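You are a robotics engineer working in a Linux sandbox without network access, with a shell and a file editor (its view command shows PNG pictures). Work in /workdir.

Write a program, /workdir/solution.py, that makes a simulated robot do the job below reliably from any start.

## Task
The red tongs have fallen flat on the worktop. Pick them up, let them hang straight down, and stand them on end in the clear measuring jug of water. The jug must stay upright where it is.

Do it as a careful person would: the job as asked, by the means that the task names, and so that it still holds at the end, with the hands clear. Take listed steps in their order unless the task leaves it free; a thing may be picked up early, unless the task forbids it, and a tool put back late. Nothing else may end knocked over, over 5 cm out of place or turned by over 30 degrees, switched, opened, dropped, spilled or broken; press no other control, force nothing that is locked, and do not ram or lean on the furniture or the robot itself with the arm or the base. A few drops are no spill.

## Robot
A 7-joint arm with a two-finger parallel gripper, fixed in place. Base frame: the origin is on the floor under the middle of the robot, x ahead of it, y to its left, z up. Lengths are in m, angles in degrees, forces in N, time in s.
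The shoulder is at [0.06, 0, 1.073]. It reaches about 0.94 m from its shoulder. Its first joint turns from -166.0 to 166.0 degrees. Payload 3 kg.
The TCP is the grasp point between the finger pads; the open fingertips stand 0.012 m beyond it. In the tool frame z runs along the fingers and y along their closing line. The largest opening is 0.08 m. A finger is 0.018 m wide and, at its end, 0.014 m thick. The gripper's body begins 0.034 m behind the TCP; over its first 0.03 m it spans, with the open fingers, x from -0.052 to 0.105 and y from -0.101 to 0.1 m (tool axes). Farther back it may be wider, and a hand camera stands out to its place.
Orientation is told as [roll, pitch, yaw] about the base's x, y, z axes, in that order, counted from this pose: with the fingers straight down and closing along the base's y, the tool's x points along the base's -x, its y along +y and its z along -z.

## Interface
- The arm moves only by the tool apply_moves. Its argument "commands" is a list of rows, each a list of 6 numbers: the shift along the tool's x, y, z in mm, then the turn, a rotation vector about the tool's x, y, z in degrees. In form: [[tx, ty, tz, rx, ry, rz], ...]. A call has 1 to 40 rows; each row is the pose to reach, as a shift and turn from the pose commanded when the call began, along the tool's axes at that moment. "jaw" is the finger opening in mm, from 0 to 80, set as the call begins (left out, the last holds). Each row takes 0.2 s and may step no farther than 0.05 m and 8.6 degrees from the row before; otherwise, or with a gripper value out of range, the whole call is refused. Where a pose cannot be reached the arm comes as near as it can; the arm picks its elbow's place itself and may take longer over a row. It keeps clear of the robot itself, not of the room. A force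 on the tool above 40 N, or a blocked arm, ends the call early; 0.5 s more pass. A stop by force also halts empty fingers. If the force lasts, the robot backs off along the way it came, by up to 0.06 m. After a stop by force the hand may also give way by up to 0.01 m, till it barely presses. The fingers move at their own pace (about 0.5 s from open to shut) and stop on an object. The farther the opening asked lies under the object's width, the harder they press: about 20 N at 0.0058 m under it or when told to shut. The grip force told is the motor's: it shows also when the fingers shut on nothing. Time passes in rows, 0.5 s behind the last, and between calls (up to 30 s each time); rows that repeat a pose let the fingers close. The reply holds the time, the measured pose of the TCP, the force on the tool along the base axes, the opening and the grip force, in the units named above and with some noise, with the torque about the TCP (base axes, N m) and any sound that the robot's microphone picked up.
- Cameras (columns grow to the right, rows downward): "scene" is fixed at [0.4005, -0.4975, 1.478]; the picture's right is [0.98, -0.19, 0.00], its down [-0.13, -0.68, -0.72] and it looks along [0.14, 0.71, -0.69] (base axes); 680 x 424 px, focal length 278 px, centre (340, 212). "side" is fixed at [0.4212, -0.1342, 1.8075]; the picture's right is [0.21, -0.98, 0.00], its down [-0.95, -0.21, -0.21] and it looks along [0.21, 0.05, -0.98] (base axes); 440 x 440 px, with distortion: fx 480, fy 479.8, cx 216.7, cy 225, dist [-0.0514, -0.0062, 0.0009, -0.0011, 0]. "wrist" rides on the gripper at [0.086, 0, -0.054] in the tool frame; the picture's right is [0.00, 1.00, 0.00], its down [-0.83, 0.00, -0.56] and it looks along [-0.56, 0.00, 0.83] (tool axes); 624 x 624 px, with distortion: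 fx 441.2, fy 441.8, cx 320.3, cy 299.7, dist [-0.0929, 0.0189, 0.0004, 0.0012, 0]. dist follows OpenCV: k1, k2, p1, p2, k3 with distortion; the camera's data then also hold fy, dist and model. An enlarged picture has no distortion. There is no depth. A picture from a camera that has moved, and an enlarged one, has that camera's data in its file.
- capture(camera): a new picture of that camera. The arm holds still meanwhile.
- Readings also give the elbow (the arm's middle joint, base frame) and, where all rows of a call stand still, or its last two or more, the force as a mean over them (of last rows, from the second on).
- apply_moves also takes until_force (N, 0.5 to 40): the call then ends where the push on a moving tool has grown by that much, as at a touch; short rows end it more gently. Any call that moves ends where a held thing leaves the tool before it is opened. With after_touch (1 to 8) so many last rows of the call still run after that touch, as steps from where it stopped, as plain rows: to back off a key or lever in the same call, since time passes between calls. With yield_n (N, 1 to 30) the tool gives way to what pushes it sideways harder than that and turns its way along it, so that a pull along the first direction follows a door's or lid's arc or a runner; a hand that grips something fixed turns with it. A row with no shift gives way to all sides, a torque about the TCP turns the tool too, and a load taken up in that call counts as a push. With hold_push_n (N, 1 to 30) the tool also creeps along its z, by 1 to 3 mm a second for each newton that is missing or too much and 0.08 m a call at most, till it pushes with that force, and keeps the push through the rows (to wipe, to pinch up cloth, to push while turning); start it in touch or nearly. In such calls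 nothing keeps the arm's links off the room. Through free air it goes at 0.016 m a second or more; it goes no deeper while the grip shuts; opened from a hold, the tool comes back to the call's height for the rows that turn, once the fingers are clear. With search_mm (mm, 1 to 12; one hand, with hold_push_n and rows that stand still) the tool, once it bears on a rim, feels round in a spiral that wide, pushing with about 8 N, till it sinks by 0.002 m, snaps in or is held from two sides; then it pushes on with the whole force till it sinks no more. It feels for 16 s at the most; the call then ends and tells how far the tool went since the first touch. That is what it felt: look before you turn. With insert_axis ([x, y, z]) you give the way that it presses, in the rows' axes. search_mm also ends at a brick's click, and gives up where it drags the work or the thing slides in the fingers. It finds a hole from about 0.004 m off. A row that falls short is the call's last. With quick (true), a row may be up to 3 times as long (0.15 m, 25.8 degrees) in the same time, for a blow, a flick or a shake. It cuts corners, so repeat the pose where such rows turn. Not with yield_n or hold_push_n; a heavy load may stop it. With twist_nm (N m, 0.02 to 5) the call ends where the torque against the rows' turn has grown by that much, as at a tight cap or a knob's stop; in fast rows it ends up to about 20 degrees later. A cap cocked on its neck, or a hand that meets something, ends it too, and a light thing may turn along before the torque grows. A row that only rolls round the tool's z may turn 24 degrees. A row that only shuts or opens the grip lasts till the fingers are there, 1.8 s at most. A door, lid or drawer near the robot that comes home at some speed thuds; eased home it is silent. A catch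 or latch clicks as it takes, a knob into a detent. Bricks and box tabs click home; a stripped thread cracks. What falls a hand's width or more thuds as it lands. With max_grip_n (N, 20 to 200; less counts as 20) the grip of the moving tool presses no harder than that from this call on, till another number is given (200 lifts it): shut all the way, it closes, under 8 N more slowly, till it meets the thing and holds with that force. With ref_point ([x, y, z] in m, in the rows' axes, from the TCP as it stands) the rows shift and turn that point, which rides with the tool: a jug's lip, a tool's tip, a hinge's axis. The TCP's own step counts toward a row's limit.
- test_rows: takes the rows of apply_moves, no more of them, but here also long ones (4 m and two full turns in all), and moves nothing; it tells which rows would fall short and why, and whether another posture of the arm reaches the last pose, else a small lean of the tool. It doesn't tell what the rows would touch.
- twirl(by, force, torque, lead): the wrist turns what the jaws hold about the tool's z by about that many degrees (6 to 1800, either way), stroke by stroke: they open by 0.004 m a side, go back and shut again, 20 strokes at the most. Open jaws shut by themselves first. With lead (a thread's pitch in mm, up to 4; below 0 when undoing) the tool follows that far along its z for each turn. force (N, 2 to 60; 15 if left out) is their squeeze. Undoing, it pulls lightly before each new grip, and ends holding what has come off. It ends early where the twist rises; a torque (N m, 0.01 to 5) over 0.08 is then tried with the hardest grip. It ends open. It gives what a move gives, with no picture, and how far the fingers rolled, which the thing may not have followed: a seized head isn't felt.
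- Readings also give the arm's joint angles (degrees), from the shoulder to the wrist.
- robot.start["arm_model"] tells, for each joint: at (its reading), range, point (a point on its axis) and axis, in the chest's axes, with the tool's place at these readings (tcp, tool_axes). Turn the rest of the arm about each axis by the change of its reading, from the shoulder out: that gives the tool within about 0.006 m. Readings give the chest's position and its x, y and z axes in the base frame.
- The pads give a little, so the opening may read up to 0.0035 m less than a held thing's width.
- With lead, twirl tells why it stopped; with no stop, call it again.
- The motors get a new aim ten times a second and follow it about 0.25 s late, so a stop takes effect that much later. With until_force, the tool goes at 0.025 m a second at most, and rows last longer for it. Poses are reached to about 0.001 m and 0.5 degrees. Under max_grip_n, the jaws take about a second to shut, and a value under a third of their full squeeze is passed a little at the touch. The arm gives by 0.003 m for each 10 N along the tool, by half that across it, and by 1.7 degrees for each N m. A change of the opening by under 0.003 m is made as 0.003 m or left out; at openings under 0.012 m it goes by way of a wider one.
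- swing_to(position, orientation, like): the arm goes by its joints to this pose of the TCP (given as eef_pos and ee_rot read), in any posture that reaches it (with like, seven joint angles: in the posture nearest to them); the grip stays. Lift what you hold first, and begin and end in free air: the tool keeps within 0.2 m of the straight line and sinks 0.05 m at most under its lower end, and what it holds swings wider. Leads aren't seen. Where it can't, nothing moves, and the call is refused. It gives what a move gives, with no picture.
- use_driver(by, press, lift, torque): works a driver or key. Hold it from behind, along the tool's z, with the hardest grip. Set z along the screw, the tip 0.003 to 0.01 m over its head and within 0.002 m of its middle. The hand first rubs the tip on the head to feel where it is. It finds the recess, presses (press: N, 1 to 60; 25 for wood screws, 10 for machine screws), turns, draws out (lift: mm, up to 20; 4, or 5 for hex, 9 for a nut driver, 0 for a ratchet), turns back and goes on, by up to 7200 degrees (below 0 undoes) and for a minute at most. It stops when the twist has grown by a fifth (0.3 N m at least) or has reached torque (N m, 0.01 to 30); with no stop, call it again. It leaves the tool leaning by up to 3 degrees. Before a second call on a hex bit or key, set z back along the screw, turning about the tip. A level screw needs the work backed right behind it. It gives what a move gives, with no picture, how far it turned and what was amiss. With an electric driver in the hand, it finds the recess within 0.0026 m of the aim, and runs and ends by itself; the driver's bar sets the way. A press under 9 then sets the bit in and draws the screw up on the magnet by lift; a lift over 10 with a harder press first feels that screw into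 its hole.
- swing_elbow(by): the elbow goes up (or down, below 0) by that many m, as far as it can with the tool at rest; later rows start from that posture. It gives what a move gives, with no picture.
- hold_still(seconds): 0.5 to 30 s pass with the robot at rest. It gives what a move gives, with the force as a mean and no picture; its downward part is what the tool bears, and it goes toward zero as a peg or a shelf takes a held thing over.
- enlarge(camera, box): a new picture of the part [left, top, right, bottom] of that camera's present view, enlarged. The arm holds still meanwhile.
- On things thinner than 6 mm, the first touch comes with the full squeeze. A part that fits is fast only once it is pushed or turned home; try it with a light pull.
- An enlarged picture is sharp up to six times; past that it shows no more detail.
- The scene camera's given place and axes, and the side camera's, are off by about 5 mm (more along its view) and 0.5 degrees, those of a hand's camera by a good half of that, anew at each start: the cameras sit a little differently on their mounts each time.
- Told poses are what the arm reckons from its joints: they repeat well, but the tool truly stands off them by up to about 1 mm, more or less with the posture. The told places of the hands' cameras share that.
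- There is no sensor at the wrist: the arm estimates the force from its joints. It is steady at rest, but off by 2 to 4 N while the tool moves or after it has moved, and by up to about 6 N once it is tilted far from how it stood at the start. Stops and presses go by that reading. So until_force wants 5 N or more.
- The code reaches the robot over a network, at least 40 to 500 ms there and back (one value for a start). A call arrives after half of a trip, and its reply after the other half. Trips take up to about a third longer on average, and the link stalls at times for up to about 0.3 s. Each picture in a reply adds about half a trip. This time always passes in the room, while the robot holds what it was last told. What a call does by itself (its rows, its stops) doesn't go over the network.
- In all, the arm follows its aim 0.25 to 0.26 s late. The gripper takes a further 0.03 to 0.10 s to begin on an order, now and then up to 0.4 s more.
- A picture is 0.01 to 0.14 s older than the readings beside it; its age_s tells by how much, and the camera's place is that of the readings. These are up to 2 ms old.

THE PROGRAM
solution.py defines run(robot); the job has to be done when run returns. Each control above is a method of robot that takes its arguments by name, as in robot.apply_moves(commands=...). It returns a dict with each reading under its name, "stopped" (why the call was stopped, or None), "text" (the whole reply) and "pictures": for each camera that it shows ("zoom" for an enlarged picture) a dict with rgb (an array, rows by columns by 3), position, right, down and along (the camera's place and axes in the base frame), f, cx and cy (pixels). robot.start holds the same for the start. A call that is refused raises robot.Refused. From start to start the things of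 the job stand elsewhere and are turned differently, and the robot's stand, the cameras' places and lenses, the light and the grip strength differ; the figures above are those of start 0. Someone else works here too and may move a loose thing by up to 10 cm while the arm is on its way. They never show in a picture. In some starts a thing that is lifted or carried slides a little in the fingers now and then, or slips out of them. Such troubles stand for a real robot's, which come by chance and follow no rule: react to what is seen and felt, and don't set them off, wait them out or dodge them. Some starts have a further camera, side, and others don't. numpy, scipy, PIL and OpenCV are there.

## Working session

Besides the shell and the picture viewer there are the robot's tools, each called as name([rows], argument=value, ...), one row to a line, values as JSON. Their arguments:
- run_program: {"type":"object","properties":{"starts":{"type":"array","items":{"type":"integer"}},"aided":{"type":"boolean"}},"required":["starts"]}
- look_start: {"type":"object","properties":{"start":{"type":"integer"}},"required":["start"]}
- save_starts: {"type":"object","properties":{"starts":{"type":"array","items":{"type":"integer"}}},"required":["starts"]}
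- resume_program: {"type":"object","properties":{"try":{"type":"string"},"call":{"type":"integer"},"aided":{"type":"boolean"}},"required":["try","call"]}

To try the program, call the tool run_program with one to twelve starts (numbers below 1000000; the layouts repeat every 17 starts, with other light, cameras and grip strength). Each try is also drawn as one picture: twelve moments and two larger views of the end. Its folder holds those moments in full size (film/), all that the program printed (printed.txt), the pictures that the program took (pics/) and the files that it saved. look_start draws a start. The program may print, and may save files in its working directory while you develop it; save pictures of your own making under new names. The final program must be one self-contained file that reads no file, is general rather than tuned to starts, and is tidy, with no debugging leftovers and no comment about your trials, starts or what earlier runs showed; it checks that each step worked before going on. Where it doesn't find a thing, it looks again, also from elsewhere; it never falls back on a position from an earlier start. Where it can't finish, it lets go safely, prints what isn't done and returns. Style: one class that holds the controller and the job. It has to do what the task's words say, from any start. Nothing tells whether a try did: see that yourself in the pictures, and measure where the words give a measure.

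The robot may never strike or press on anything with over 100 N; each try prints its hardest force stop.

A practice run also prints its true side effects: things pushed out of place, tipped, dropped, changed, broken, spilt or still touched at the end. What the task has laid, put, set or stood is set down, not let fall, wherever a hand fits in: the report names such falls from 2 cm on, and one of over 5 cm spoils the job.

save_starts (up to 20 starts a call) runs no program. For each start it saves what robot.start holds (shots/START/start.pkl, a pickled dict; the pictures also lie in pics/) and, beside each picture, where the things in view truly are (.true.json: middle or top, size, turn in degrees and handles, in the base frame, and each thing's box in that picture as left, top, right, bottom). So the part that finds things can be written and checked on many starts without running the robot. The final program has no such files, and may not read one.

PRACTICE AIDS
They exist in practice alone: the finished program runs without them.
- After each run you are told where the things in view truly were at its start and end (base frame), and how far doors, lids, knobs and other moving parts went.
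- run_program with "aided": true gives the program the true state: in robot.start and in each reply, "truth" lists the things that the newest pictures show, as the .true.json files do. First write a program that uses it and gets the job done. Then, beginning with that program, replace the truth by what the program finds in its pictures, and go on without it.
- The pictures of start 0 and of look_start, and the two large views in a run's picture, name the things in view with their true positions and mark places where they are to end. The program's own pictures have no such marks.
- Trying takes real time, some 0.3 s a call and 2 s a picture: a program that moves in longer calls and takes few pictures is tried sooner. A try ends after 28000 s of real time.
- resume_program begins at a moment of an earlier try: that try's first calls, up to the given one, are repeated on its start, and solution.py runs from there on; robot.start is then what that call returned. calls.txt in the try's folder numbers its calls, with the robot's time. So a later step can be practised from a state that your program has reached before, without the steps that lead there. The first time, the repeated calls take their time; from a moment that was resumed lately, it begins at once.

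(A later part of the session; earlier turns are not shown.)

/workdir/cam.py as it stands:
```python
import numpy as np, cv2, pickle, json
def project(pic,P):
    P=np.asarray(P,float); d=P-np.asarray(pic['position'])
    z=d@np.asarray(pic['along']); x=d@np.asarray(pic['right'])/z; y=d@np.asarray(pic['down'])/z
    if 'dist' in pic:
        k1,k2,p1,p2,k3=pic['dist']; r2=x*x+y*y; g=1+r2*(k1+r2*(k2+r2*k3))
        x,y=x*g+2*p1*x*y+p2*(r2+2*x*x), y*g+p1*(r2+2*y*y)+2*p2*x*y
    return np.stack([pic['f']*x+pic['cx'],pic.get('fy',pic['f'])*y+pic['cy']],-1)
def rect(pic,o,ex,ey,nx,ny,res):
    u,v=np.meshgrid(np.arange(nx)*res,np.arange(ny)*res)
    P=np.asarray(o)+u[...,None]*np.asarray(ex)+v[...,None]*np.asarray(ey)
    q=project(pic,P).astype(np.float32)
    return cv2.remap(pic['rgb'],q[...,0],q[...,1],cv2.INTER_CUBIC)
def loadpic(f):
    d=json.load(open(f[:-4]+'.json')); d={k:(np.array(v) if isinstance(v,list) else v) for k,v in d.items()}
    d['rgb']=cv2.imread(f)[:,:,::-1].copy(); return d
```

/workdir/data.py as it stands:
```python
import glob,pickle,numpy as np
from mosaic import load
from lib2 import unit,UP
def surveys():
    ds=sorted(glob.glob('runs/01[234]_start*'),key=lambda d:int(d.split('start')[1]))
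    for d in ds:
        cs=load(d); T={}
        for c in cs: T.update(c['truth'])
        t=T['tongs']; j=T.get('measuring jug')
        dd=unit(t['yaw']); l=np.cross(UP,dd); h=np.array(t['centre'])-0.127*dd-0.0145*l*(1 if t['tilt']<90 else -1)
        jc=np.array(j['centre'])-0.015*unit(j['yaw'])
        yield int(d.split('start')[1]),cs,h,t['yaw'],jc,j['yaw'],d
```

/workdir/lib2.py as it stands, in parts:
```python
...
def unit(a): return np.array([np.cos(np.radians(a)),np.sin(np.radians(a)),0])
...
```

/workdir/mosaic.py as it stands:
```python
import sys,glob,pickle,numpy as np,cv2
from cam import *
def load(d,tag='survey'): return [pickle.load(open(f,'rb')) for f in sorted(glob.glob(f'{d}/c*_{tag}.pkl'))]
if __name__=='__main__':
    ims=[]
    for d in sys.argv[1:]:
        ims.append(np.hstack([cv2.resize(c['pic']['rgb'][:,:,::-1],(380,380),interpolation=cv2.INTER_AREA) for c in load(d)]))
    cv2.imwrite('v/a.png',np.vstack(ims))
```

View /workdir/v/a.png

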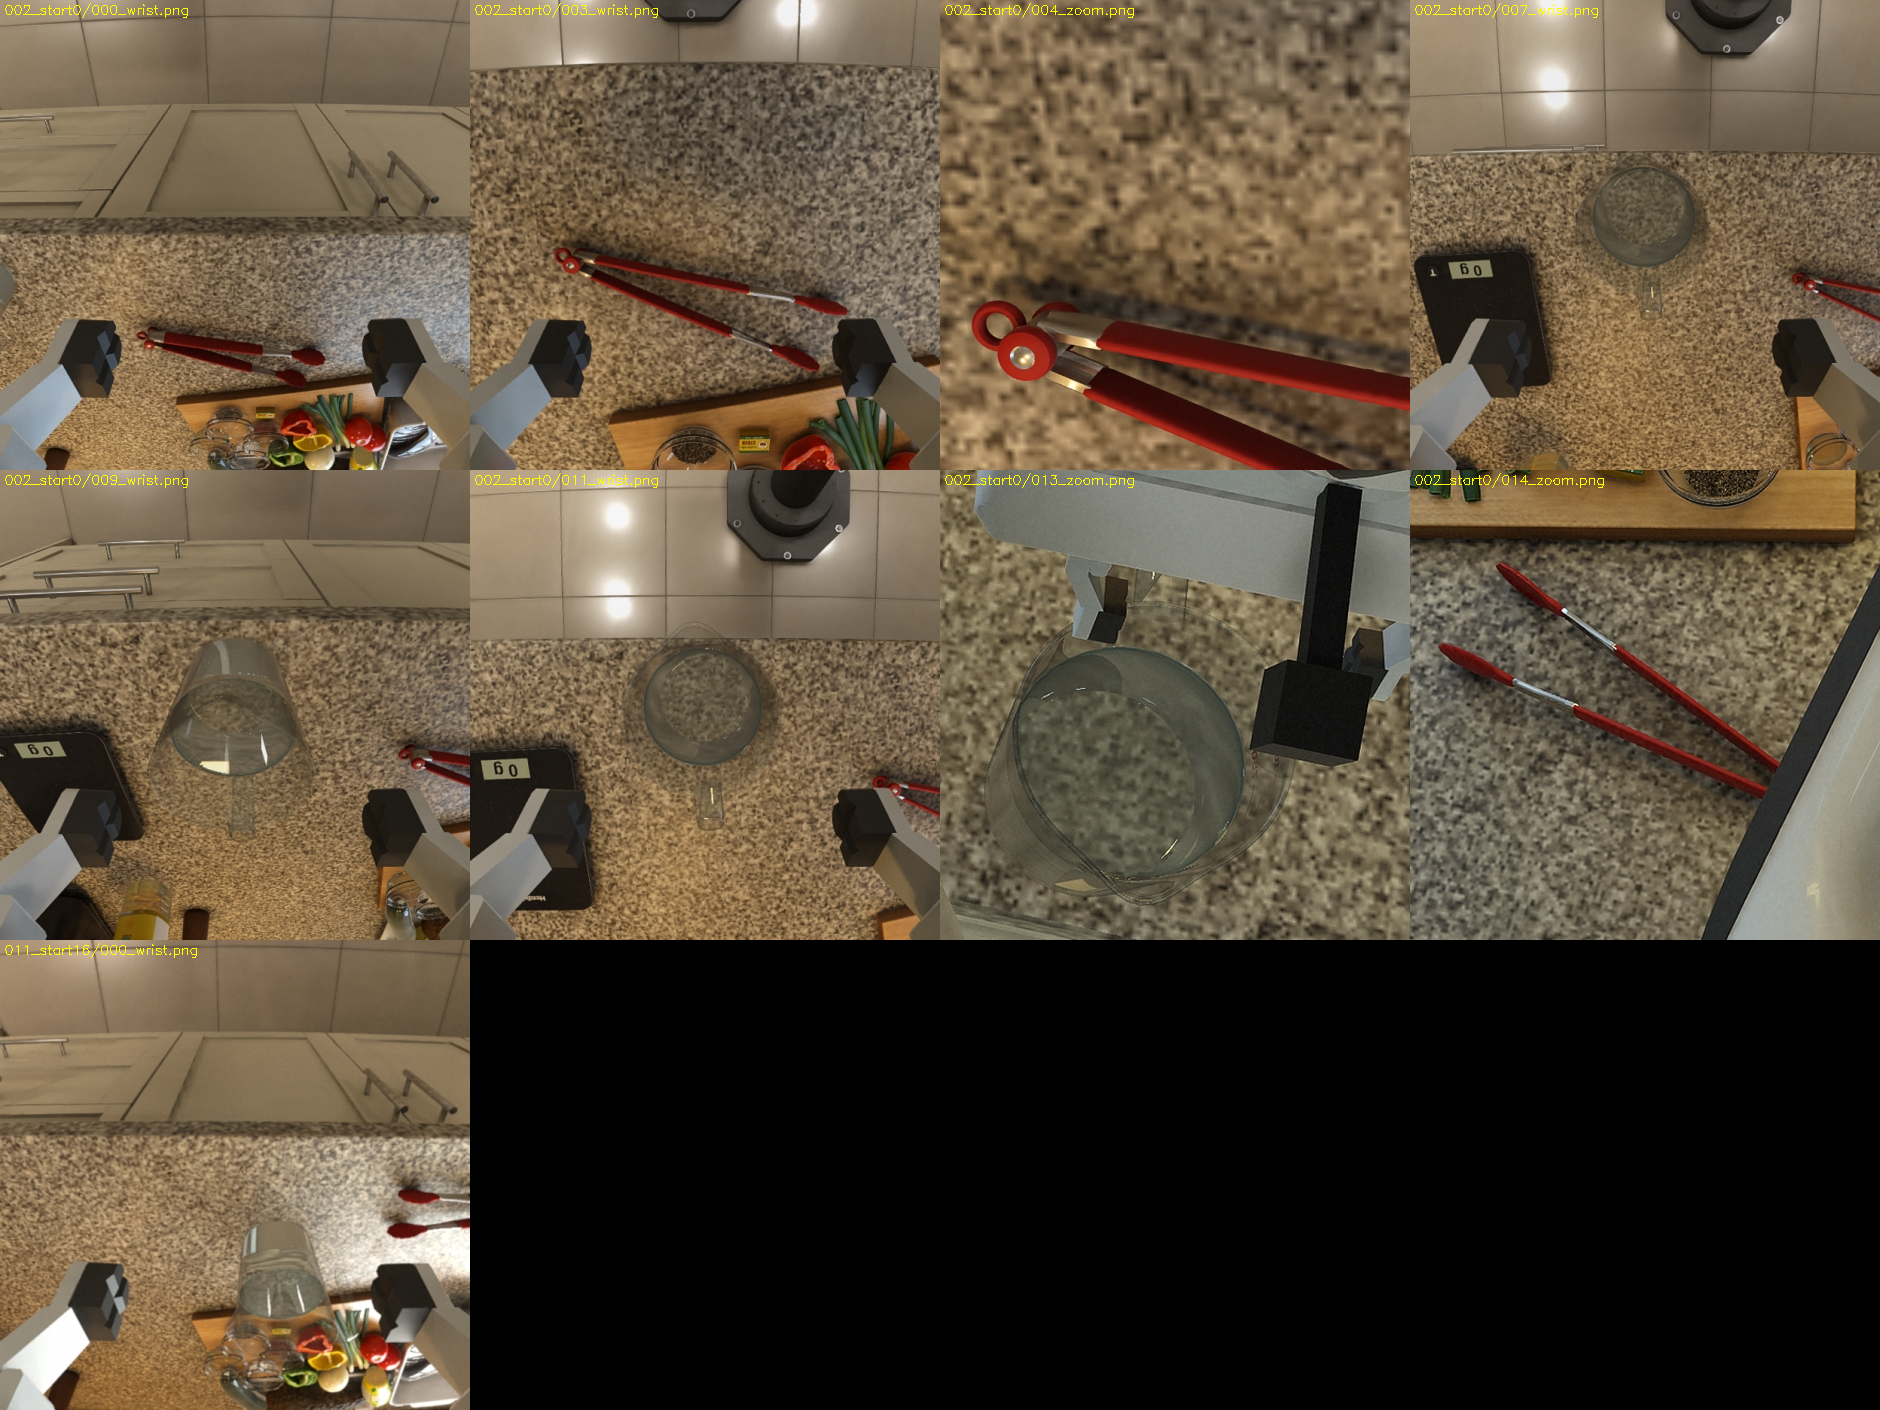

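```bash
cd /workdir && cat > t_cal.py <<'E'
import cv2,numpy as np
from cam import project
pic=dict(position=np.array([0.086,0,-0.0535]),right=np.array([0,1.,0]),down=np.array([-0.827,0,-0.562]),along=np.array([-0.562,0,0.827]),f=441.2,fy=441.8,cx=320.3,cy=299.7,dist=[-0.0929,0.0189,0.0004,0.0012,0])
uv=np.array([(102,426),(147,427.5),(150.5,436),(148.5,445),(155,449),(158,461),(157,475),(153.5,487),(144.5,495),(148.5,504),(140,530),(104,529.5),(80,486),(73.5,484.5)],float)
dep=[.096,.096,.096,.096,.098,.099,.098,.096,.095,.096,.092,.092,.084,.083]
K=np.array([[441.2,0,320.3],[0,441.8,299.7],[0,0,1]])
n=cv2.undistortPoints(uv[:,None],K,np.array(pic['dist']))[:,0]
P=pic['position']+np.array(dep)[:,None]*(pic['along']+n[:,:1]*pic['right']+n[:,1:]*pic['down'])
print(np.round(P*1000,1).tolist())
print(np.round(project(pic,P*[1,-1,1]),1).tolist())
import pickle
s=pickle.load(open('shots/0/start.pkl','rb')); print(s.keys()); print(s['arm_model']); print(s['pictures']['wrist'].keys())
for i in range(17):
    s=pickle.load(open(f'shots/{i}/start.pkl','rb')); R=np.diag([-1.,1,-1]); w=s['pictures']['wrist']
    print(i,np.round(s['eef_pos'],3),s['ee_rot'],np.round(R@(w['position']-s['eef_pos']),4),list(s['pictures']),np.round(s['pictures']['scene']['position'],2),np.round(s['pictures']['scene']['along'],2))
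E
python3 t_cal.py
```

```text
[[8.6, -49.1, 10.0], [8.6, -38.6, 9.9], [7.0, -37.9, 8.9], [5.3, -38.4, 7.7], [2.9, -37.7, 8.5], [-0.3, -37.4, 7.5], [-2.1, -37.3, 5.1], [-2.6, -37.5, 2.3], [-3.3, -39.2, 0.7], [-5.9, -38.7, 0.1], [-7.0, -39.2, -5.5], [-7.2, -47.4, -5.6], [8.2, -47.9, -4.8], [9.3, -48.7, -5.3]]
[[539.6, 426.3], [494.2, 427.8], [490.7, 436.3], [492.8, 445.3], [486.2, 449.3], [483.2, 461.3], [484.3, 475.3], [487.8, 487.4], [496.9, 495.4], [492.9, 504.4], [501.5, 530.5], [537.8, 530.1], [561.9, 486.5], [568.4, 485.0]]
dict_keys(['stopped', 'text', 'clock', 'eef_pos', 'ee_rot', 'contact_force', 'wrist_torque', 'opening', 'grip_force', 'joint angles', 'elbow', 'chest position', 'chest axes', 'pictures', 'arm_model'])
{'at': [7.25, -36.32, 2.38, 140.38, 1.46, 75.96, 8.85], 'range': [[-164.0, 164.0], [-99.0, 99.0], [-164.0, 164.0], [6.0, 174.0], [-164.0, 164.0], [-33.0, 179.0], [-209.0, 119.0]], 'point': [[0.06, 0.0, 0.0], [0.06, 0.0, 0.0], [-0.1257, -0.0236, 0.2546], [-0.0602, -0.0118, 0.3034], [0.3274, 0.0504, 0.29], [0.3274, 0.0504, 0.29], [0.4143, 0.0639, 0.183]], 'axis': [[0.0, 0.0, 1.0], [-0.1262, 0.992, 0.0], [-0.5875, -0.0747, 0.8058], [-0.1593, 0.9869, -0.0246], [0.9585, 0.1487, -0.2433], [-0.1532, 0.9882, 0.0001], [-0.0007, 0.0, -1.0]], 'slides': [False, False, False, False, False, False, False], 'tcp': [0.4142, 0.0639, 0.083], 'tool_axes': [[-1.0, 0.0006, 0.0007], [0.0006, 1.0, 0.0], [-0.0007, 0.0, -1.0]]}
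dict_keys(['position', 'right', 'down', 'along', 'f', 'cx', 'cy', 'fy', 'dist', 'model', 'age_s', 'rgb'])
0 [0.414 0.064 1.156] [0.0, 0.0, 0.0] [ 0.0861 -0.0002 -0.0533] ['scene', 'wrist', 'side'] [ 0.4  -0.5   1.48] [ 0.14  0.71 -0.69]
1 [0.423 0.308 1.116] [0.0, 0.0, 0.0] [ 0.0863  0.0001 -0.0532] ['scene', 'wrist', 'side'] [0.22 0.5  1.48] [ 0.43  0.02 -0.9 ]
2 [0.494 0.067 1.215] [0.0, -0.1, 0.0] [ 0.086  -0.0001 -0.0532] ['scene', 'wrist', 'side'] [ 0.4  -0.5   1.64] [ 0.61  0.55 -0.58]
3 [0.356 0.331 1.12 ] [0.0, 0.0, 0.0] [ 0.0858  0.     -0.0536] ['scene', 'wrist', 'side'] [ 0.4  -0.5   1.64] [ 0.43  0.7  -0.57]
4 [0.532 0.147 1.217] [0.0, 0.0, 0.0] [ 0.0859 -0.0002 -0.0534] ['scene', 'wrist', 'side'] [0.22 0.5  1.48] [ 0.47 -0.6  -0.65]
5 [0.491 0.189 1.15 ] [-0.1, -0.1, 0.2] [ 0.0864  0.0001 -0.0531] ['scene', 'wrist', 'side'] [0.05 0.65 1.64] [ 0.29 -0.24 -0.92]
6 [ 0.403 -0.1    1.18 ] [0.0, 0.0, 0.0] [ 0.0865 -0.0001 -0.0534] ['scene', 'wrist', 'side'] [ 0.4  -0.5   1.64] [ 0.18  0.49 -0.85]
7 [ 0.36  -0.151  1.214] [0.1, 0.1, 0.1] [ 0.0863 -0.0001 -0.0536] ['scene', 'wrist', 'side'] [ 0.4  -0.5   1.64] [-0.08  0.29 -0.95]
8 [0.383 0.08  1.15 ] [0.0, 0.1, 0.0] [ 0.0843  0.     -0.0514] ['scene', 'wrist', 'side'] [ 0.22 -0.65  1.48] [ 0.75  0.65 -0.05]
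9 [ 0.44  -0.044  1.128] [0.0, -0.1, -0.2] [ 0.0869  0.0004 -0.0531] ['scene', 'wrist', 'side'] [ 0.4  -0.5   1.64] [ 0.04  0.41 -0.91]
10 [0.399 0.306 1.171] [0.0, 0.1, 0.0] [ 0.0861  0.0005 -0.0533] ['scene', 'wrist', 'side'] [0.22 0.5  1.64] [ 0.12  0.18 -0.98]
11 [ 0.43  -0.088  1.192] [0.0, 0.2, 0.1] [ 0.0858  0.0001 -0.0537] ['scene', 'wrist', 'side'] [ 0.4  -0.65  1.64] [-0.04  0.57 -0.82]
12 [ 0.508 -0.034  1.17 ] [-0.1, 0.0, 0.3] [ 0.0866 -0.0002 -0.0534] ['scene', 'wrist', 'side'] [ 0.05 -0.65  1.48] [ 0.76  0.05 -0.65]
13 [ 0.507 -0.04   1.2  ] [0.0, 0.0, 0.0] [ 0.0865  0.0002 -0.0534] ['scene', 'wrist', 'side'] [ 0.22 -0.65  1.64] [ 0.32  0.79 -0.53]
14 [0.506 0.133 1.221] [0.1, -0.1, 0.1] [ 0.0861 -0.0003 -0.0532] ['scene', 'wrist', 'side'] [0.22 0.65 1.64] [ 0.35 -0.44 -0.83]
15 [0.516 0.051 1.183] [0.0, 0.0, 0.0] [ 0.0862 -0.0005 -0.0535] ['scene', 'wrist', 'side'] [ 0.4  -0.65  1.64] [ 0.39  0.43 -0.81]
16 [0.401 0.086 1.188] [0.0, -0.1, 0.0] [ 0.086  -0.0001 -0.0532] ['scene', 'wrist', 'side'] [0.4  0.5  1.64] [ 0.35 -0.24 -0.91]
```

```bash
cd /workdir && python3 - <<'E'
import cv2,numpy as np
from data import *
from cam import project
ims=[]
for n,cs,h,yaw,jc,jy,d in surveys():
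    m=h+0.13*unit(yaw)
    c=min(cs,key=lambda c:np.linalg.norm(project(c['pic'],m)-[320,260])); pic=c['pic']
    L=np.log(cv2.GaussianBlur(pic['rgb'].astype(np.float32),(0,0),0.6)+12)
    r=L[...,0]-L[...,1]-0.5*np.abs(L[...,1]-L[...,2])
    u,v=np.meshgrid(np.arange(-0.05,0.31,0.0008),np.arange(-0.06,0.06,0.0008))
    P=h+u[...,None]*unit(yaw)+v[...,None]*unit(yaw-90); q=project(pic,P).astype(np.float32)
    a=cv2.remap(pic['rgb'],q[...,0],q[...,1],1)[:,:,::-1]; b=cv2.remap(r,q[...,0],q[...,1],1)
    print(n,np.round(np.percentile(b,[1,50,85,95,99]),2))
    b=cv2.cvtColor(np.clip((b+0.1)*220,0,255).astype(np.uint8),cv2.COLOR_GRAY2BGR)
    ims.append(np.hstack([a,b]))
ims.append(ims[0]*0)
cv2.imwrite('v/a.png',np.hstack([np.vstack(ims[:9]),np.vstack(ims[9:])]))
E
```

```text
0 [0.02 0.05 0.08 0.55 1.  ]
1 [-0.01  0.02  0.05  0.61  0.99]
2 [-0.02  0.03  0.08  0.57  0.95]
3 [-0.    0.05  0.1   0.66  1.05]
4 [0.01 0.05 0.08 0.67 1.06]
5 [-0.    0.04  0.09  0.66  1.  ]
6 [0.03 0.05 0.08 0.64 1.  ]
7 [-0.04 -0.01  0.02  0.51  0.94]
8 [0.04 0.08 0.11 0.54 1.01]
9 [-0.03  0.01  0.06  0.73  1.09]
10 [-0.04  0.    0.06  0.71  1.03]
11 [-0.02  0.02  0.05  0.7   1.04]
12 [-0.    0.04  0.08  0.51  0.92]
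13 [-0.02  0.01  0.04  0.56  1.02]
14 [0.01 0.04 0.08 0.66 1.06]
15 [-0.01  0.04  0.09  0.55  0.99]
16 [-0.01  0.03  0.08  0.56  1.  ]
```

View /workdir/v/a.png

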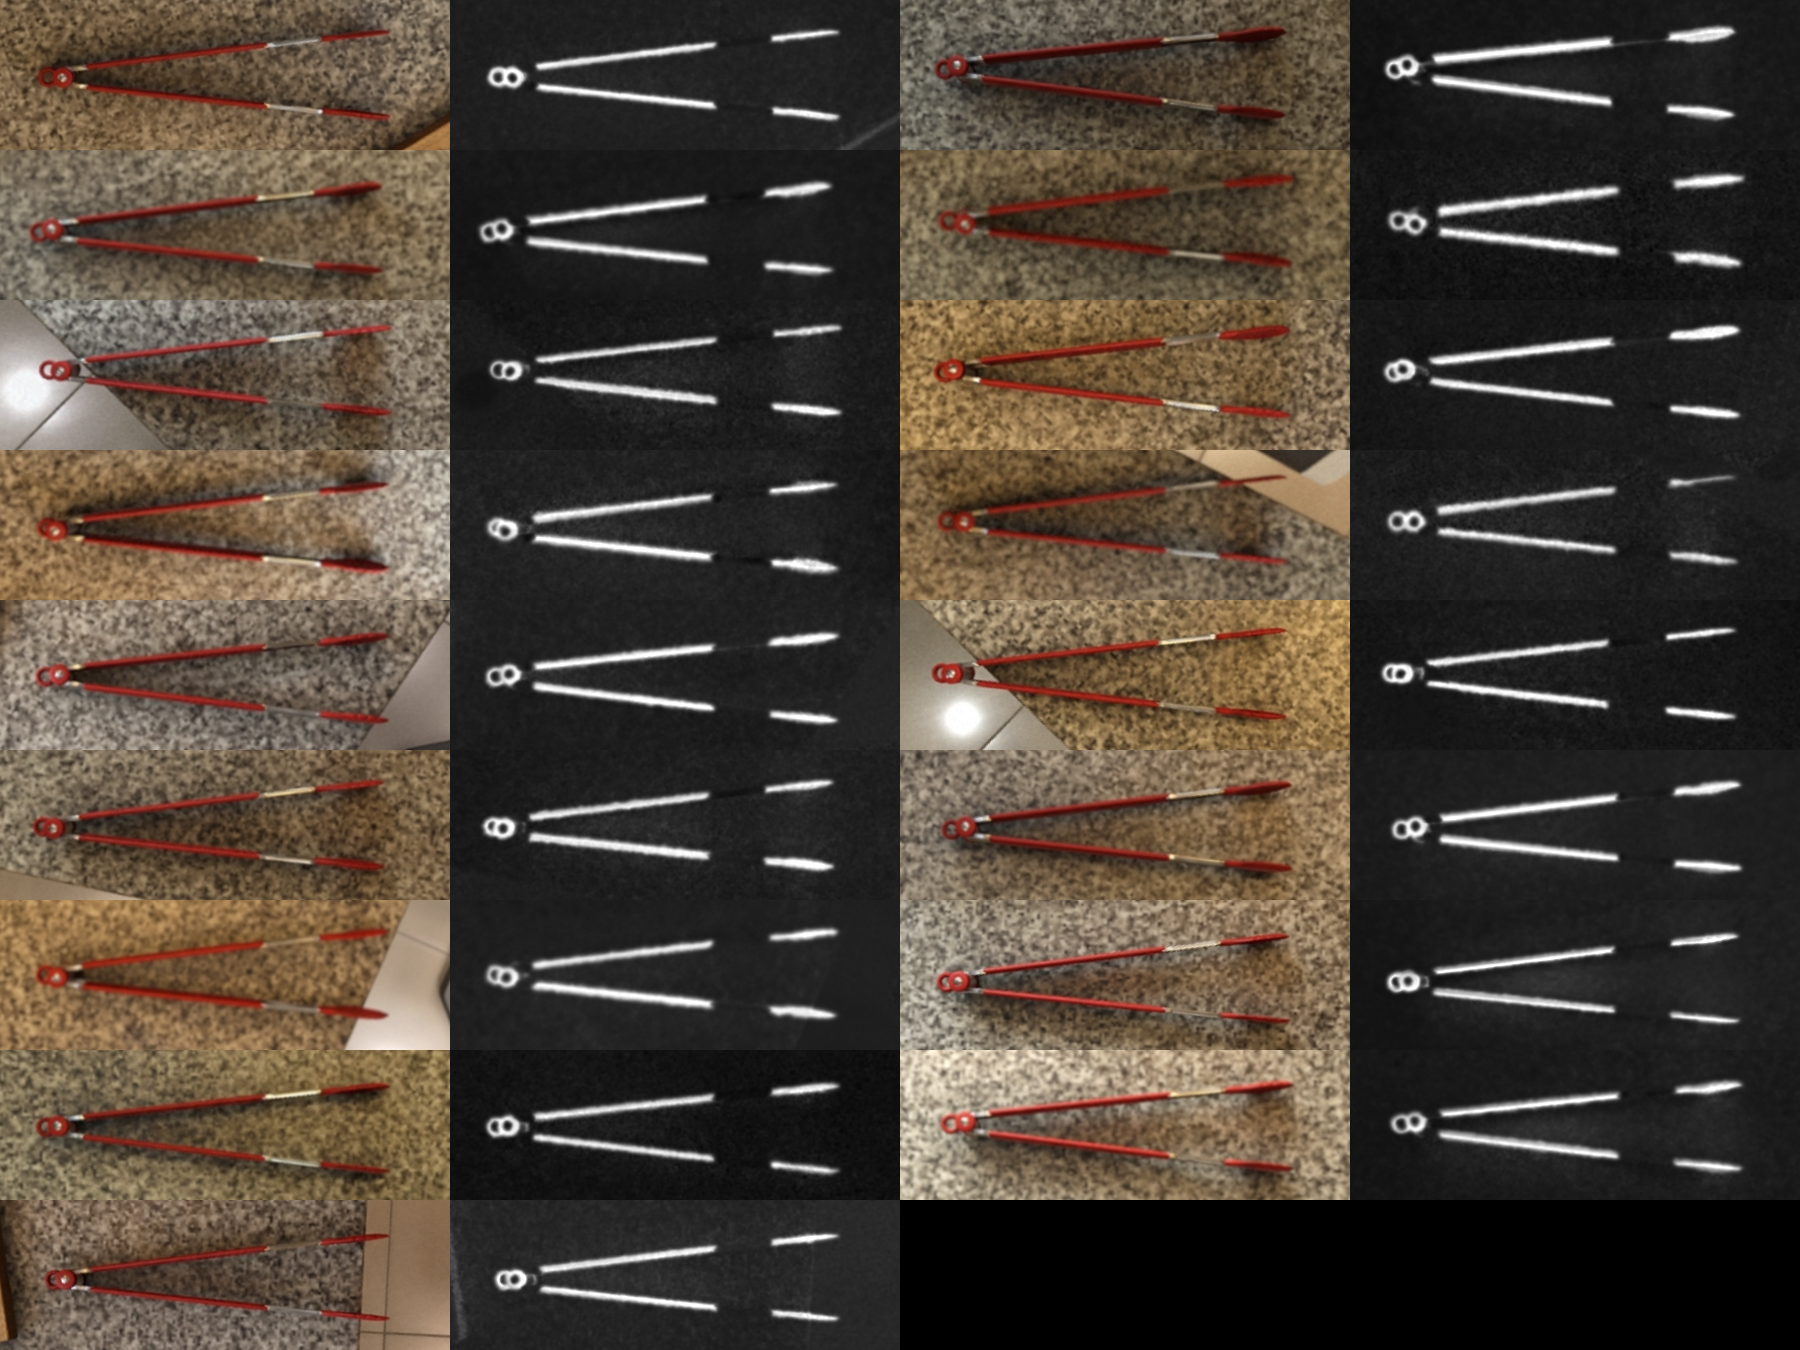

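```bash
cd /workdir && cat > per.py <<'E'
import cv2, numpy as np
from scipy.spatial.transform import Rotation
from scipy.optimize import minimize
UP=np.array([0.,0.,1.])
FINGERTIP = 0.001*np.array([[8.6,49.1,10.0],[8.6,38.6,9.9],[7.0,37.9,8.9],[5.3,38.4,7.7],[2.9,37.7,8.5],[-0.3,37.4,7.5],[-2.1,37.3,5.1],[-2.6,37.5,2.3],[-3.3,39.2,0.7],[-5.9,38.7,0.1],[-7.0,39.2,-5.5],[-7.2,47.4,-5.6],[8.2,47.9,-4.8],[9.3,48.7,-5.3]])
def turn(axes,angles): return Rotation.from_euler(axes,angles,degrees=True).as_matrix()
def heading(a): return np.array([np.cos(np.radians(a)),np.sin(np.radians(a)),0.])
def pinhole(pic):
    f=pic['f']; K=np.array([[f,0,pic['cx']],[0,pic.get('fy',f),pic['cy']],[0,0,1.]])
    h,w=pic['rgb'].shape[:2]
    flat=K*[[.95,1,1],[1,.95,1],[1,1,1]]
    mx,my=cv2.initUndistortRectifyMap(K,np.array(pic.get('dist',np.zeros(5)),float),None,flat,(w,h),cv2.CV_32FC1)
    rgb=cv2.remap(np.ascontiguousarray(pic['rgb']),mx,my,cv2.INTER_CUBIC,borderMode=cv2.BORDER_REPLICATE)
    seen=((mx>0)&(mx<w-1)&(my>0)&(my<h-1)).astype(np.float32)
    axes=np.array([pic['right'],pic['down'],pic['along']],float)
    log=np.log(cv2.GaussianBlur(rgb.astype(np.float32),(0,0),0.6)+12)
    red=log[...,0]-log[...,1]-0.5*np.abs(log[...,1]-log[...,2])
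    red=np.clip((red-np.median(red)-0.08)/0.7,0,1)
    return dict(eye=np.array(pic['position'],float),lens=flat@axes,f=flat[0,0],log=log,red=red*seen,seen=seen,rgb=rgb)
def project(v,P):
    q=(P-v['eye'])@v['lens'].T
    return q[...,:2]/np.maximum(q[...,2:],0.01)
def sample(img,uv):
    shape=uv.shape[:-1]
    from scipy.ndimage import map_coordinates
    return map_coordinates(img,[uv[...,1].ravel(),uv[...,0].ravel()],order=1).reshape(shape)
def eye_error(views,poses):
    """offset (tool axes) of the wrist camera from its told place, by the open fingertips"""
    grey=np.median([v['log'].mean(2) for v in views],0).astype(np.float32)
    v=views[-1]; p,R=poses[-1]
    t=np.linspace(0,1,6,endpoint=False)[:,None,None]
    step=np.roll(FINGERTIP,-1,0)-FINGERTIP
    pts=(FINGERTIP+(t+1/12)*step).reshape(-1,3); tan=np.tile(step,(6,1))
    pts=np.r_[pts,pts*[1,-1,1]]; tan=np.r_[tan,-tan*[1,-1,1]]
    P=p+pts@R.T
    d=project(v,P+tan@R.T/6)-project(v,P); w=np.linalg.norm(d,axis=1); n=d[:,::-1]*[1,-1]/w[:,None]
    def score(e,img,gap):
        uv=project(v,P-(np.atleast_2d(e)@R.T)[:,None])
        return np.clip(sample(img,uv+gap*n)-sample(img,uv-gap*n),-0.6,0.6)@w/w.sum()
    g=np.arange(-0.012,0.0121,0.001); E=np.stack(np.meshgrid(g,g,g),-1).reshape(-1,3)
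    s=-score(E,cv2.GaussianBlur(grey,(0,0),2),3); e=E[s.argmax()]
    fine=cv2.GaussianBlur(grey,(0,0),1.2)
    def sc(e):
        uv=project(v,P-R@e)
        return (sample(fine,uv+1.*n)-sample(fine,uv-1.*n))@w/w.sum()
    r=minimize(sc,e,method='Nelder-Mead',options=dict(initial_simplex=e+np.r_[[[0,0,0]],0.0005*np.eye(3)],xatol=2e-5,fatol=1e-4))
    return r.x,s.max(),-r.fun
SH=dict(w0=0.0058,half=6.4,s0=0.018,s1=0.162,s2=0.206,s3=0.262,th=0.0022,curl=0.001,h=0.010,hp=0.015,tp=0.002,ring=-0.013)
def parts(half,SH=SH):
    out=[]; k=np.tan(np.radians(half))
    a=np.radians(np.arange(0,360,30)); c,s=np.cos(a),np.sin(a)
    for side in (1,-1):
        out.append([(x,side*(SH['w0']+k*x)+y,z) for x in (SH['s0'],SH['s1']) for y in (-SH['th'],SH['th']) for z in (-SH['h'],SH['h'])])
        L=SH['s3']-SH['s2']
        prof=[(0,.45,0),(.25,.85,0),(.55,1,0),(.85,.7,.5),(1,.2,1)]
        out.append([(SH['s2']+u*L,side*(SH['w0']+k*(SH['s2']+u*L)-b*SH['curl'])+y*(1-.5*b),z*hh) for u,hh,b in prof for y in (-SH['tp'],SH['tp']) for z in (-SH['hp'],SH['hp'])])
        out.append(np.c_[0.0082*c,0.0082*s,0*c+side*0.014])
    out.append(np.c_[SH['ring']+0.008*c,0.008*s,0*c])
    return [np.array(o) for o in out]
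def silhouette(v,p,R,half,box,SH=SH):
    x0,y0,x1,y1=box; im=np.zeros((y1-y0,x1-x0),np.uint8)
    for part in parts(half,SH):
        uv=np.clip(project(v,p+part@R.T)-[x0,y0],-2000,2000)
        cv2.fillConvexPoly(im,cv2.convexHull(np.round(uv*16).astype(np.int32)),255,cv2.LINE_AA,4)
    return im.astype(np.float32)/255
def fit(views,p,R,half,sigma,blurs=(4,4,2,2,1,1)):
    """sigma: freedom of shift (tongs axes, m), turn (deg), half angle"""
    sigma=np.array(sigma,float); delta=np.array([.0007]*3+[1.,.3,.3,.15]); free=np.flatnonzero(sigma)
    pose=lambda x:(p+R@x[:3],R@Rotation.from_rotvec(x[3:6],degrees=True).as_matrix(),half+x[6])
    x=np.zeros(7); rois=[]
    for v in views:
        h,w=v['red'].shape
        near=cv2.dilate(silhouette(v,p,R,half,(0,0,w,h)),np.ones((41,41)))*v['seen']
        bx,by,bw,bh=cv2.boundingRect((near>0).astype(np.uint8))
        if bw*bh: rois.append((v,(bx,by,bx+bw,by+bh),near[by:by+bh,bx:bx+bw],v['red'][by:by+bh,bx:bx+bw]))
    if not rois: return p,R,half,0.
    def res(x,b): return np.concatenate([cv2.GaussianBlur((silhouette(v,*pose(x),box)-red)*near,(0,0),b).ravel() for v,box,near,red in rois])
    for b in blurs:
        r=res(x,b)
        J=np.array([(res(x+np.eye(7)[i]*delta[i],b)-res(x-np.eye(7)[i]*delta[i],b))/(2*delta[i]) for i in free],float)
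        W=np.diag(4/sigma[free]**2)
        x[free]-=np.linalg.solve(J@J.T+W,J@r+W@x[free])
    a=np.concatenate([(silhouette(v,*pose(x),box)*near).ravel() for v,box,near,red in rois]); b=np.concatenate([(red*near).ravel() for v,box,near,red in rois])
    return *pose(x),float(a@b/np.sqrt((a@a)*(b@b)+1))
E
cat > t1.py <<'E'
import time
from data import *
from per import *
E_=[]
for n,cs,h,yaw,jc,jy,d in surveys():
    t0=time.time()
    vs=[pinhole(c['pic']) for c in cs]; ps=[(np.array(c['p']),c['R']) for c in cs]
    e,s,s2=eye_error(vs,ps); t1=time.time()
    m=h+0.13*unit(yaw)
    i=min(range(5),key=lambda i:np.linalg.norm(project(vs[i],m)-[320,260]))
    R=turn('z',yaw); out=[]
    for cal in (0,1):
        v=dict(vs[i]); v['eye']=v['eye']+cal*ps[i][1]@e
        p,Q,half,q=fit([v],h,R,6.4,[.02,.02,0,0,0,5,1])
        out+=list(ps[i][1].T@(p+Q[:,0]*.1-h-R[:,0]*.1)*1000)[:2]
    t2=time.time()
    p2,Q2,half2,q2=fit([v],h,R,6.4,[.02,.02,.02,0,0,5,1])
    print(n,np.round(e*1000,1),round(s,2),round(s2,2),np.round(out,1),np.round(R.T@(p-h)*1000,1),round(half,2),round(q,2),'z',round(p2[2],4),round(t1-t0,1),round(t2-t1,1))
    E_.append(out)
print(np.mean(E_,0),np.std(E_,0))
E
python3 t1.py
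```

```text
0 [ 0.7 -0.2 -0.9] 0.6 0.52 [ 0.3 -0.   0.4 -0.1] [ 0.2 -1.3  0. ] 6.39 0.93 z 0.9102 0.6 0.1
1 [-2.   4.8  1.1] 0.58 0.43 [ 1.1 -7.4  0.1 -2.9] [-2.2 -2.7  0. ] 6.32 0.9 z 0.9057 0.4 0.1
2 [-3.  -0.4 -2.1] 0.59 0.49 [ 3.6 -0.7  0.6 -1.1] [-0.7  1.1  0. ] 6.37 0.93 z 0.9071 0.5 0.1
3 [ 0.1  1.  -2.3] 0.59 0.48 [0.9 1.4 0.1 3. ] [-2.7 -1.7  0. ] 6.33 0.88 z 0.9045 0.4 0.1
4 [0.1 0.6 1.1] 0.57 0.45 [ 0.9 -1.8  1.4 -1.3] [-2.  -0.2  0. ] 6.3 0.91 z 0.9065 0.8 0.1
5 [ 1.5  2.7 -1.4] 0.58 0.49 [ 1.7 -4.3  2.1 -2. ] [-3.   0.3  0. ] 6.31 0.93 z 0.912 0.4 0.1
6 [ 0.2 -0.   1.1] 0.59 0.5 [ 1.5 -0.   2.1  0.1] [-2.3  0.5  0. ] 6.28 0.9 z 0.9078 0.4 0.1
7 [-0.   0.5  2.9] 0.59 0.58 [-1.2 -1.4 -0.2 -0.8] [-0.6  0.2  0. ] 6.37 0.92 z 0.9108 0.4 0.1
8 [ 6.8  3.  -7.9] 0.59 0.58 [-1.1 -3.1  1.2  0.5] [-1.5 -0.7  0. ] 6.33 0.92 z 0.9051 0.5 0.1
9 [ 1.  -1.  -4.2] 0.6 0.58 [ 3.1 -2.3  2.7 -3.7] [-4.1  4.3  0. ] 6.3 0.89 z 0.917 0.4 0.1
10 [-1.2 -1.9 -0.1] 0.59 0.44 [ 0.7  3.9 -0.   2.1] [1.2 1.3 0. ] 6.33 0.93 z 0.9079 0.4 0.1
11 [-2.8 -0.7  3.7] 0.56 0.49 [-1.4  2.8 -1.5  0.2] [0.5 2.  0. ] 6.31 0.89 z 0.9032 0.5 0.2
12 [ 5.7 -0.2 -1.1] 0.6 0.53 [-3.1  1.7  0.2  1.2] [-1.2 -0.4  0. ] 6.39 0.92 z 0.9072 0.6 0.1
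13 [-2.3  2.7  5.8] 0.57 0.51 [-0.4 -5.3  1.2 -1.7] [-1.   2.1  0. ] 6.4 0.92 z 0.8998 0.7 0.1
14 [ 2.9 -3.1 -2.9] 0.6 0.56 [-1.8  2.8 -0.6 -0.1] [-0.1 -1.3  0. ] 6.34 0.9 z 0.912 0.5 0.1
15 [ 2.7 -1.5  1.9] 0.58 0.5 [-3.2 -1.6 -0.5 -2.9] [-2.6 -2.4  0. ] 6.37 0.92 z 0.9105 0.5 0.1
16 [ 1.3 -2.1 -0.5] 0.53 0.39 [-1.4  2.2 -0.6  0.2] [0.7 0.5 0. ] 6.32 0.89 z 0.9068 0.4 0.1
[ 0.00266918 -0.77092403  0.50789556 -0.54293128] [1.89777236 3.013512   1.09407099 1.72520463]
```

```bash
cd /workdir && cat > t2.py <<'E'
import time
from data import *
import per
from per import *
from cam import loadpic
D=[]
for n,cs,h,yaw,jc,jy,d in surveys():
    vs=[pinhole(c['pic']) for c in cs]; ps=[(np.array(c['p']),c['R']) for c in cs]
    e,s,s2=eye_error(vs,ps)
    for v,(p,R) in zip(vs,ps):
        v['eye']=v['eye']+R@e
        uv=project(v,np.array([h,h+.27*unit(yaw)]))
        if (uv>20).all() and (uv[:,0]<600).all() and (uv[:,1]<410).all(): D.append([v,h,turn('z',yaw),h,turn('z',yaw)])
print(len(D))
keys=list(SH); 
for it in range(4):
    for d in D: d[1],d[2],_,_=fit([d[0]],d[1],d[2],SH['half'],[.02,.02,0,0,0,5,0])
    boxes=[]
    for v,p,R,*_ in D:
        bx,by,bw,bh=cv2.boundingRect((cv2.dilate(silhouette(v,p,R,6.4,(0,0,624,624)),np.ones((15,15)))>0).astype(np.uint8)); boxes.append((bx,by,bx+bw,by+bh))
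    def res(S): return np.concatenate([cv2.GaussianBlur(silhouette(v,p,R,S['half'],b,S)-v['red'][b[1]:b[3],b[0]:b[2]],(0,0),1).ravel() for (v,p,R,*_),b in zip(D,boxes)])
    r=res(SH); dl={k:(0.1 if k=='half' else 0.0005) for k in keys}
    J=np.array([(res({**SH,k:SH[k]+dl[k]})-res({**SH,k:SH[k]-dl[k]}))/2 for k in keys],float)
    x=-np.linalg.solve(J@J.T+np.eye(len(keys))*3,J@r)
    for k,xx in zip(keys,x): SH[k]=round(float(SH[k]+xx*dl[k]),4)
    print(r@r,SH)
print(np.mean([d[4].T@(d[1]-d[3]) for d in D],0))
zs=[fit([d[0]],d[1],d[2],SH['half'],[.02,.02,.02,0,0,5,0])[0][2] for d in D]; print(np.mean(zs),np.std(zs))
ims=[]
for v,p,R,*_ in D[:6]:
    s=silhouette(v,p,R,SH['half'],(0,0,624,624)); im=np.dstack([s,s,v['red']])
    c=project(v,p+.12*R[:,0]).astype(int); ims.append(cv2.resize(cv2.getRectSubPix((im*255).astype(np.uint8),(320,240),tuple(map(float,c))),None,fx=2,fy=2))
cv2.imwrite('v/a.png',np.vstack([np.hstack(ims[:3]),np.hstack(ims[3:])]))
E
python3 t2.py
```

```text
19
7263.3047 {'w0': 0.0061, 'half': 6.2625, 's0': 0.0189, 's1': 0.161, 's2': 0.2071, 's3': 0.2609, 'th': 0.0017, 'curl': 0.0009, 'h': 0.008, 'hp': 0.0143, 'tp': 0.0013, 'ring': -0.0121}
3677.1528 {'w0': 0.0062, 'half': 6.2113, 's0': 0.0197, 's1': 0.1603, 's2': 0.208, 's3': 0.2601, 'th': 0.0017, 'curl': 0.0009, 'h': 0.0065, 'hp': 0.0135, 'tp': 0.0012, 'ring': -0.0115}
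3087.12 {'w0': 0.0063, 'half': 6.1849, 's0': 0.0202, 's1': 0.1601, 's2': 0.2085, 's3': 0.2598, 'th': 0.0018, 'curl': 0.0009, 'h': 0.0056, 'hp': 0.0129, 'tp': 0.0012, 'ring': -0.0111}
2948.2563 {'w0': 0.0063, 'half': 6.1818, 's0': 0.0204, 's1': 0.16, 's2': 0.2088, 's3': 0.2597, 'th': 0.0019, 'curl': 0.0009, 'h': 0.0052, 'hp': 0.0124, 'tp': 0.0013, 'ring': -0.0109}
[-0.00191055 -0.00018136  0.        ]
0.9147312610259589 0.0013844753615961634
```

View /workdir/v/a.png

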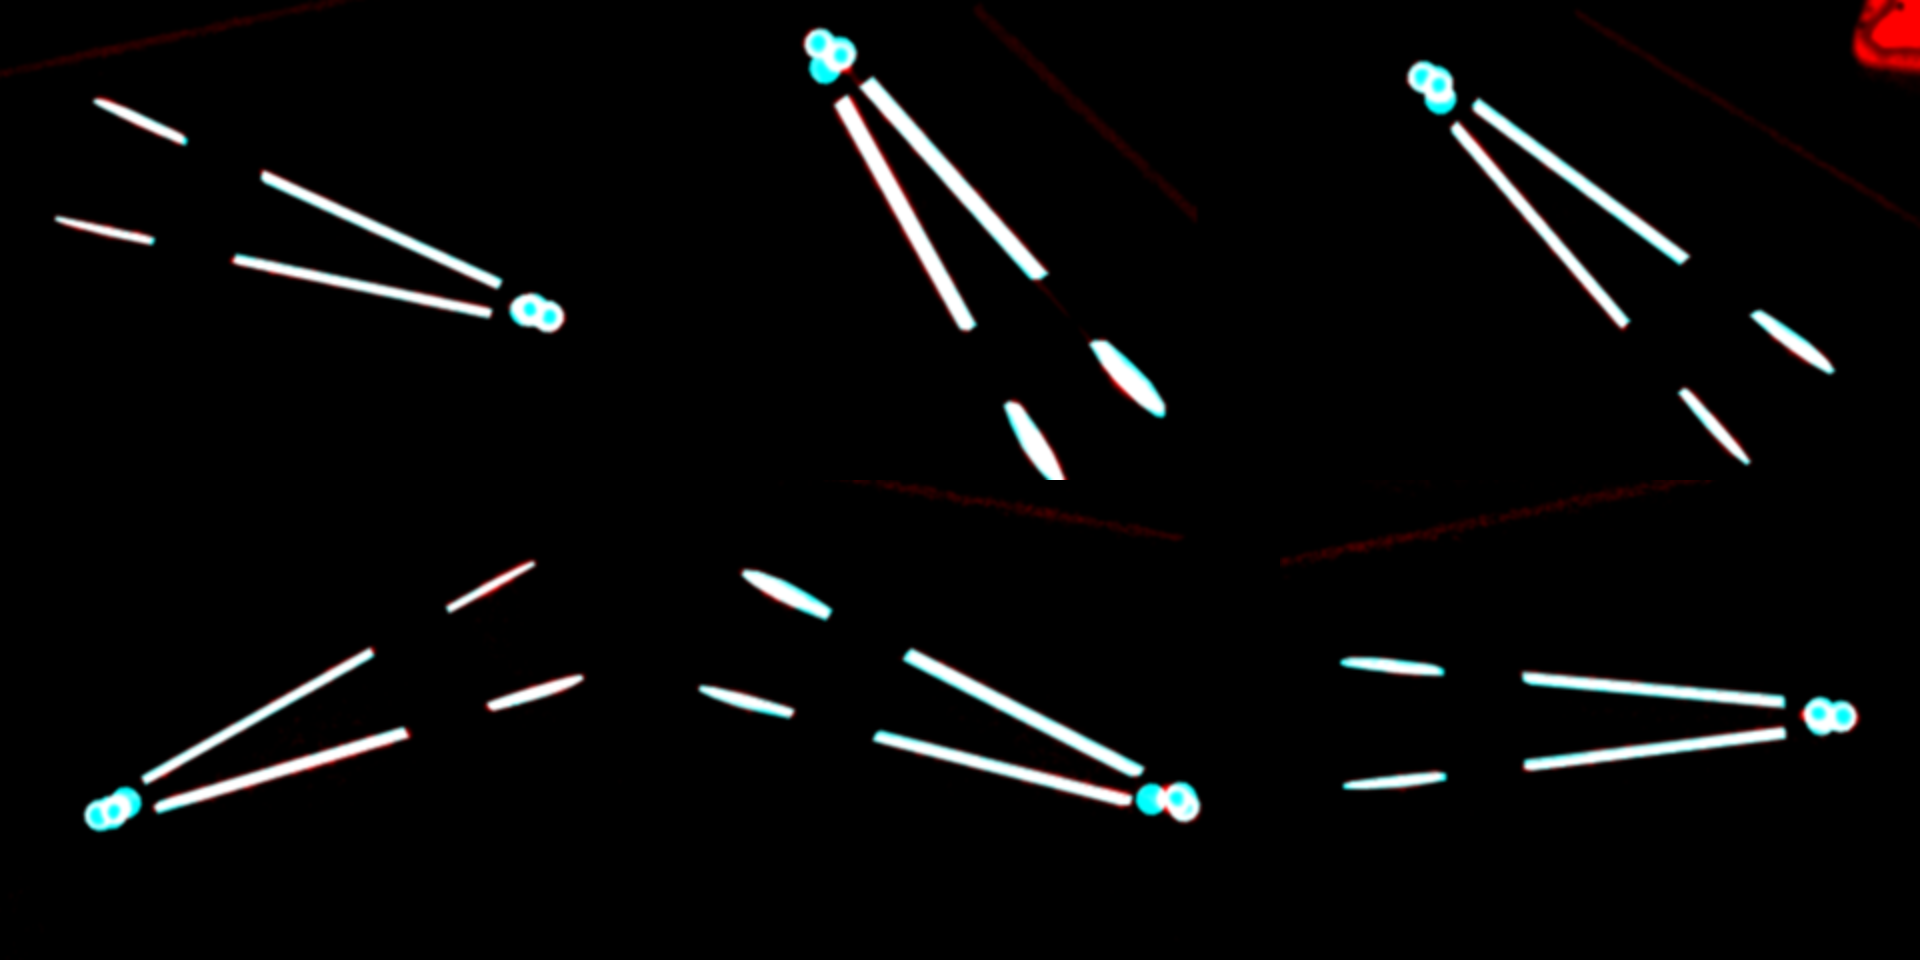

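```bash
cd /workdir && python3 - <<'E'
s=open('per.py').read()
a=s.index('SH=dict'); b=s.index('def fit(')
s=s[:a]+'''SH=dict(w0=0.0062,half=6.2,s0=0.019,s1=0.161,s2=0.208,s3=0.261,th=0.0022,curl=0.001,h=0.008,hp=0.014,tp=0.0015,ring=-0.012,cap=0.014,rc=0.008,rr=0.008,hole=0.004)
def parts(half,facing,SH=SH):
    out=[]; k=np.tan(np.radians(half))
    a=np.radians(np.arange(0,360,30)); disc=np.c_[np.cos(a),np.sin(a),0*a]
    cap=np.array([0,0,facing*SH['cap']]); ring=np.array([SH['ring'],0,0])
    out+=[(255,ring+SH['rr']*disc),(0,ring+SH['hole']*disc),(255,cap+SH['rc']*disc),(0,cap+0.003*disc)]
    for side in (1,-1):
        out.append((255,[(x,side*(SH['w0']+k*x)+y,z) for x in (SH['s0'],SH['s1']) for y in (-SH['th'],SH['th']) for z in (-SH['h'],SH['h'])]))
        L=SH['s3']-SH['s2']
        prof=[(0,.45,0),(.25,.85,0),(.55,1,0),(.85,.7,.5),(1,.2,1)]
        out.append((255,[(SH['s2']+u*L,side*(SH['w0']+k*(SH['s2']+u*L)-b*SH['curl'])+y*(1-.5*b),z*hh) for u,hh,b in prof for y in (-SH['tp'],SH['tp']) for z in (-SH['hp'],SH['hp'])]))
    return [(c,np.array(o)) for c,o in out]
def silhouette(v,p,R,half,box,SH=SH):
    x0,y0,x1,y1=box; im=np.zeros((3*(y1-y0),3*(x1-x0)),np.uint8)
    for c,part in parts(half,np.sign((v['eye']-p)@R[:,2]),SH):
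        uv=np.clip(project(v,p+part@R.T)-[x0,y0],-2000,2000)*3+1
        cv2.fillConvexPoly(im,cv2.convexHull(np.round(uv*16).astype(np.int32)),c,cv2.LINE_8,4)
    return cv2.resize(im,(x1-x0,y1-y0),interpolation=cv2.INTER_AREA).astype(np.float32)/255
'''+s[b:]
open('per.py','w').write(s)
E
sed -i 's/range(4):/range(6):/; s/D\[:6\]/D[:3]/; s/np.vstack(\[np.hstack(ims\[:3\]),np.hstack(ims\[3:\])\])/np.hstack(ims)/' t2.py; time python3 t2.py | tail -4
```

```text
1196.4705 {'w0': 0.0064, 'half': 6.1822, 's0': 0.019, 's1': 0.1593, 's2': 0.2077, 's3': 0.2594, 'th': 0.0024, 'curl': 0.0009, 'h': 0.0051, 'hp': 0.0116, 'tp': 0.002, 'ring': -0.0127, 'cap': 0.0107, 'rc': 0.0087, 'rr': 0.0079, 'hole': 0.0041}
1210.2078 {'w0': 0.0064, 'half': 6.1767, 's0': 0.019, 's1': 0.1593, 's2': 0.2077, 's3': 0.2593, 'th': 0.0024, 'curl': 0.0009, 'h': 0.005, 'hp': 0.0112, 'tp': 0.002, 'ring': -0.0127, 'cap': 0.0106, 'rc': 0.0087, 'rr': 0.0079, 'hole': 0.0041}
[-0.00074784 -0.0002119   0.        ]
0.9150409973427812 0.0016669020433283885
real	0m18.082s
user	0m15.670s
sys	0m1.572s
```

```bash
cd /workdir && cat > t3.py <<'E'
from data import *
from per import *
def plan(v,img,z,c,half,res):
    g=np.arange(-half,half,res); X,Y=np.meshgrid(c[0]+g,c[1]+g)
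    uv=project(v,np.dstack([X,Y,0*X+z])).astype(np.float32)
    return cv2.remap(img,uv[...,0],uv[...,1],1)
ims=[]
for n,cs,h,yaw,jc,jy,d in surveys():
    vs=[pinhole(c['pic']) for c in cs]
    i=min(range(5),key=lambda i:np.linalg.norm(project(vs[i],jc)-[320,260])); v=vs[i]
    L=v['log']; tint=L[...,1]+0*L[...,2]-L[...,0]; 
    g=L.mean(2); hp=np.abs(g-cv2.GaussianBlur(g,(0,0),3))
    a=plan(v,v['rgb'],0.98,jc,.1,.001)[:,:,::-1]
    t=plan(v,cv2.GaussianBlur(tint,(0,0),1),0.98,jc,.1,.001); t=(t-np.median(t))*800+60
    e=plan(v,cv2.GaussianBlur(hp,(0,0),2),0.98,jc,.1,.001)*1200
    ims.append(np.hstack([a]+[cv2.cvtColor(np.clip(x,0,255).astype(np.uint8),8) for x in (t,e)]))
ims.append(ims[0]*0)
cv2.imwrite('v/b.png',np.hstack([np.vstack(ims[i:i+6]) for i in (0,6,12)]))
E
python3 t3.py
```

```text
(no output)
```

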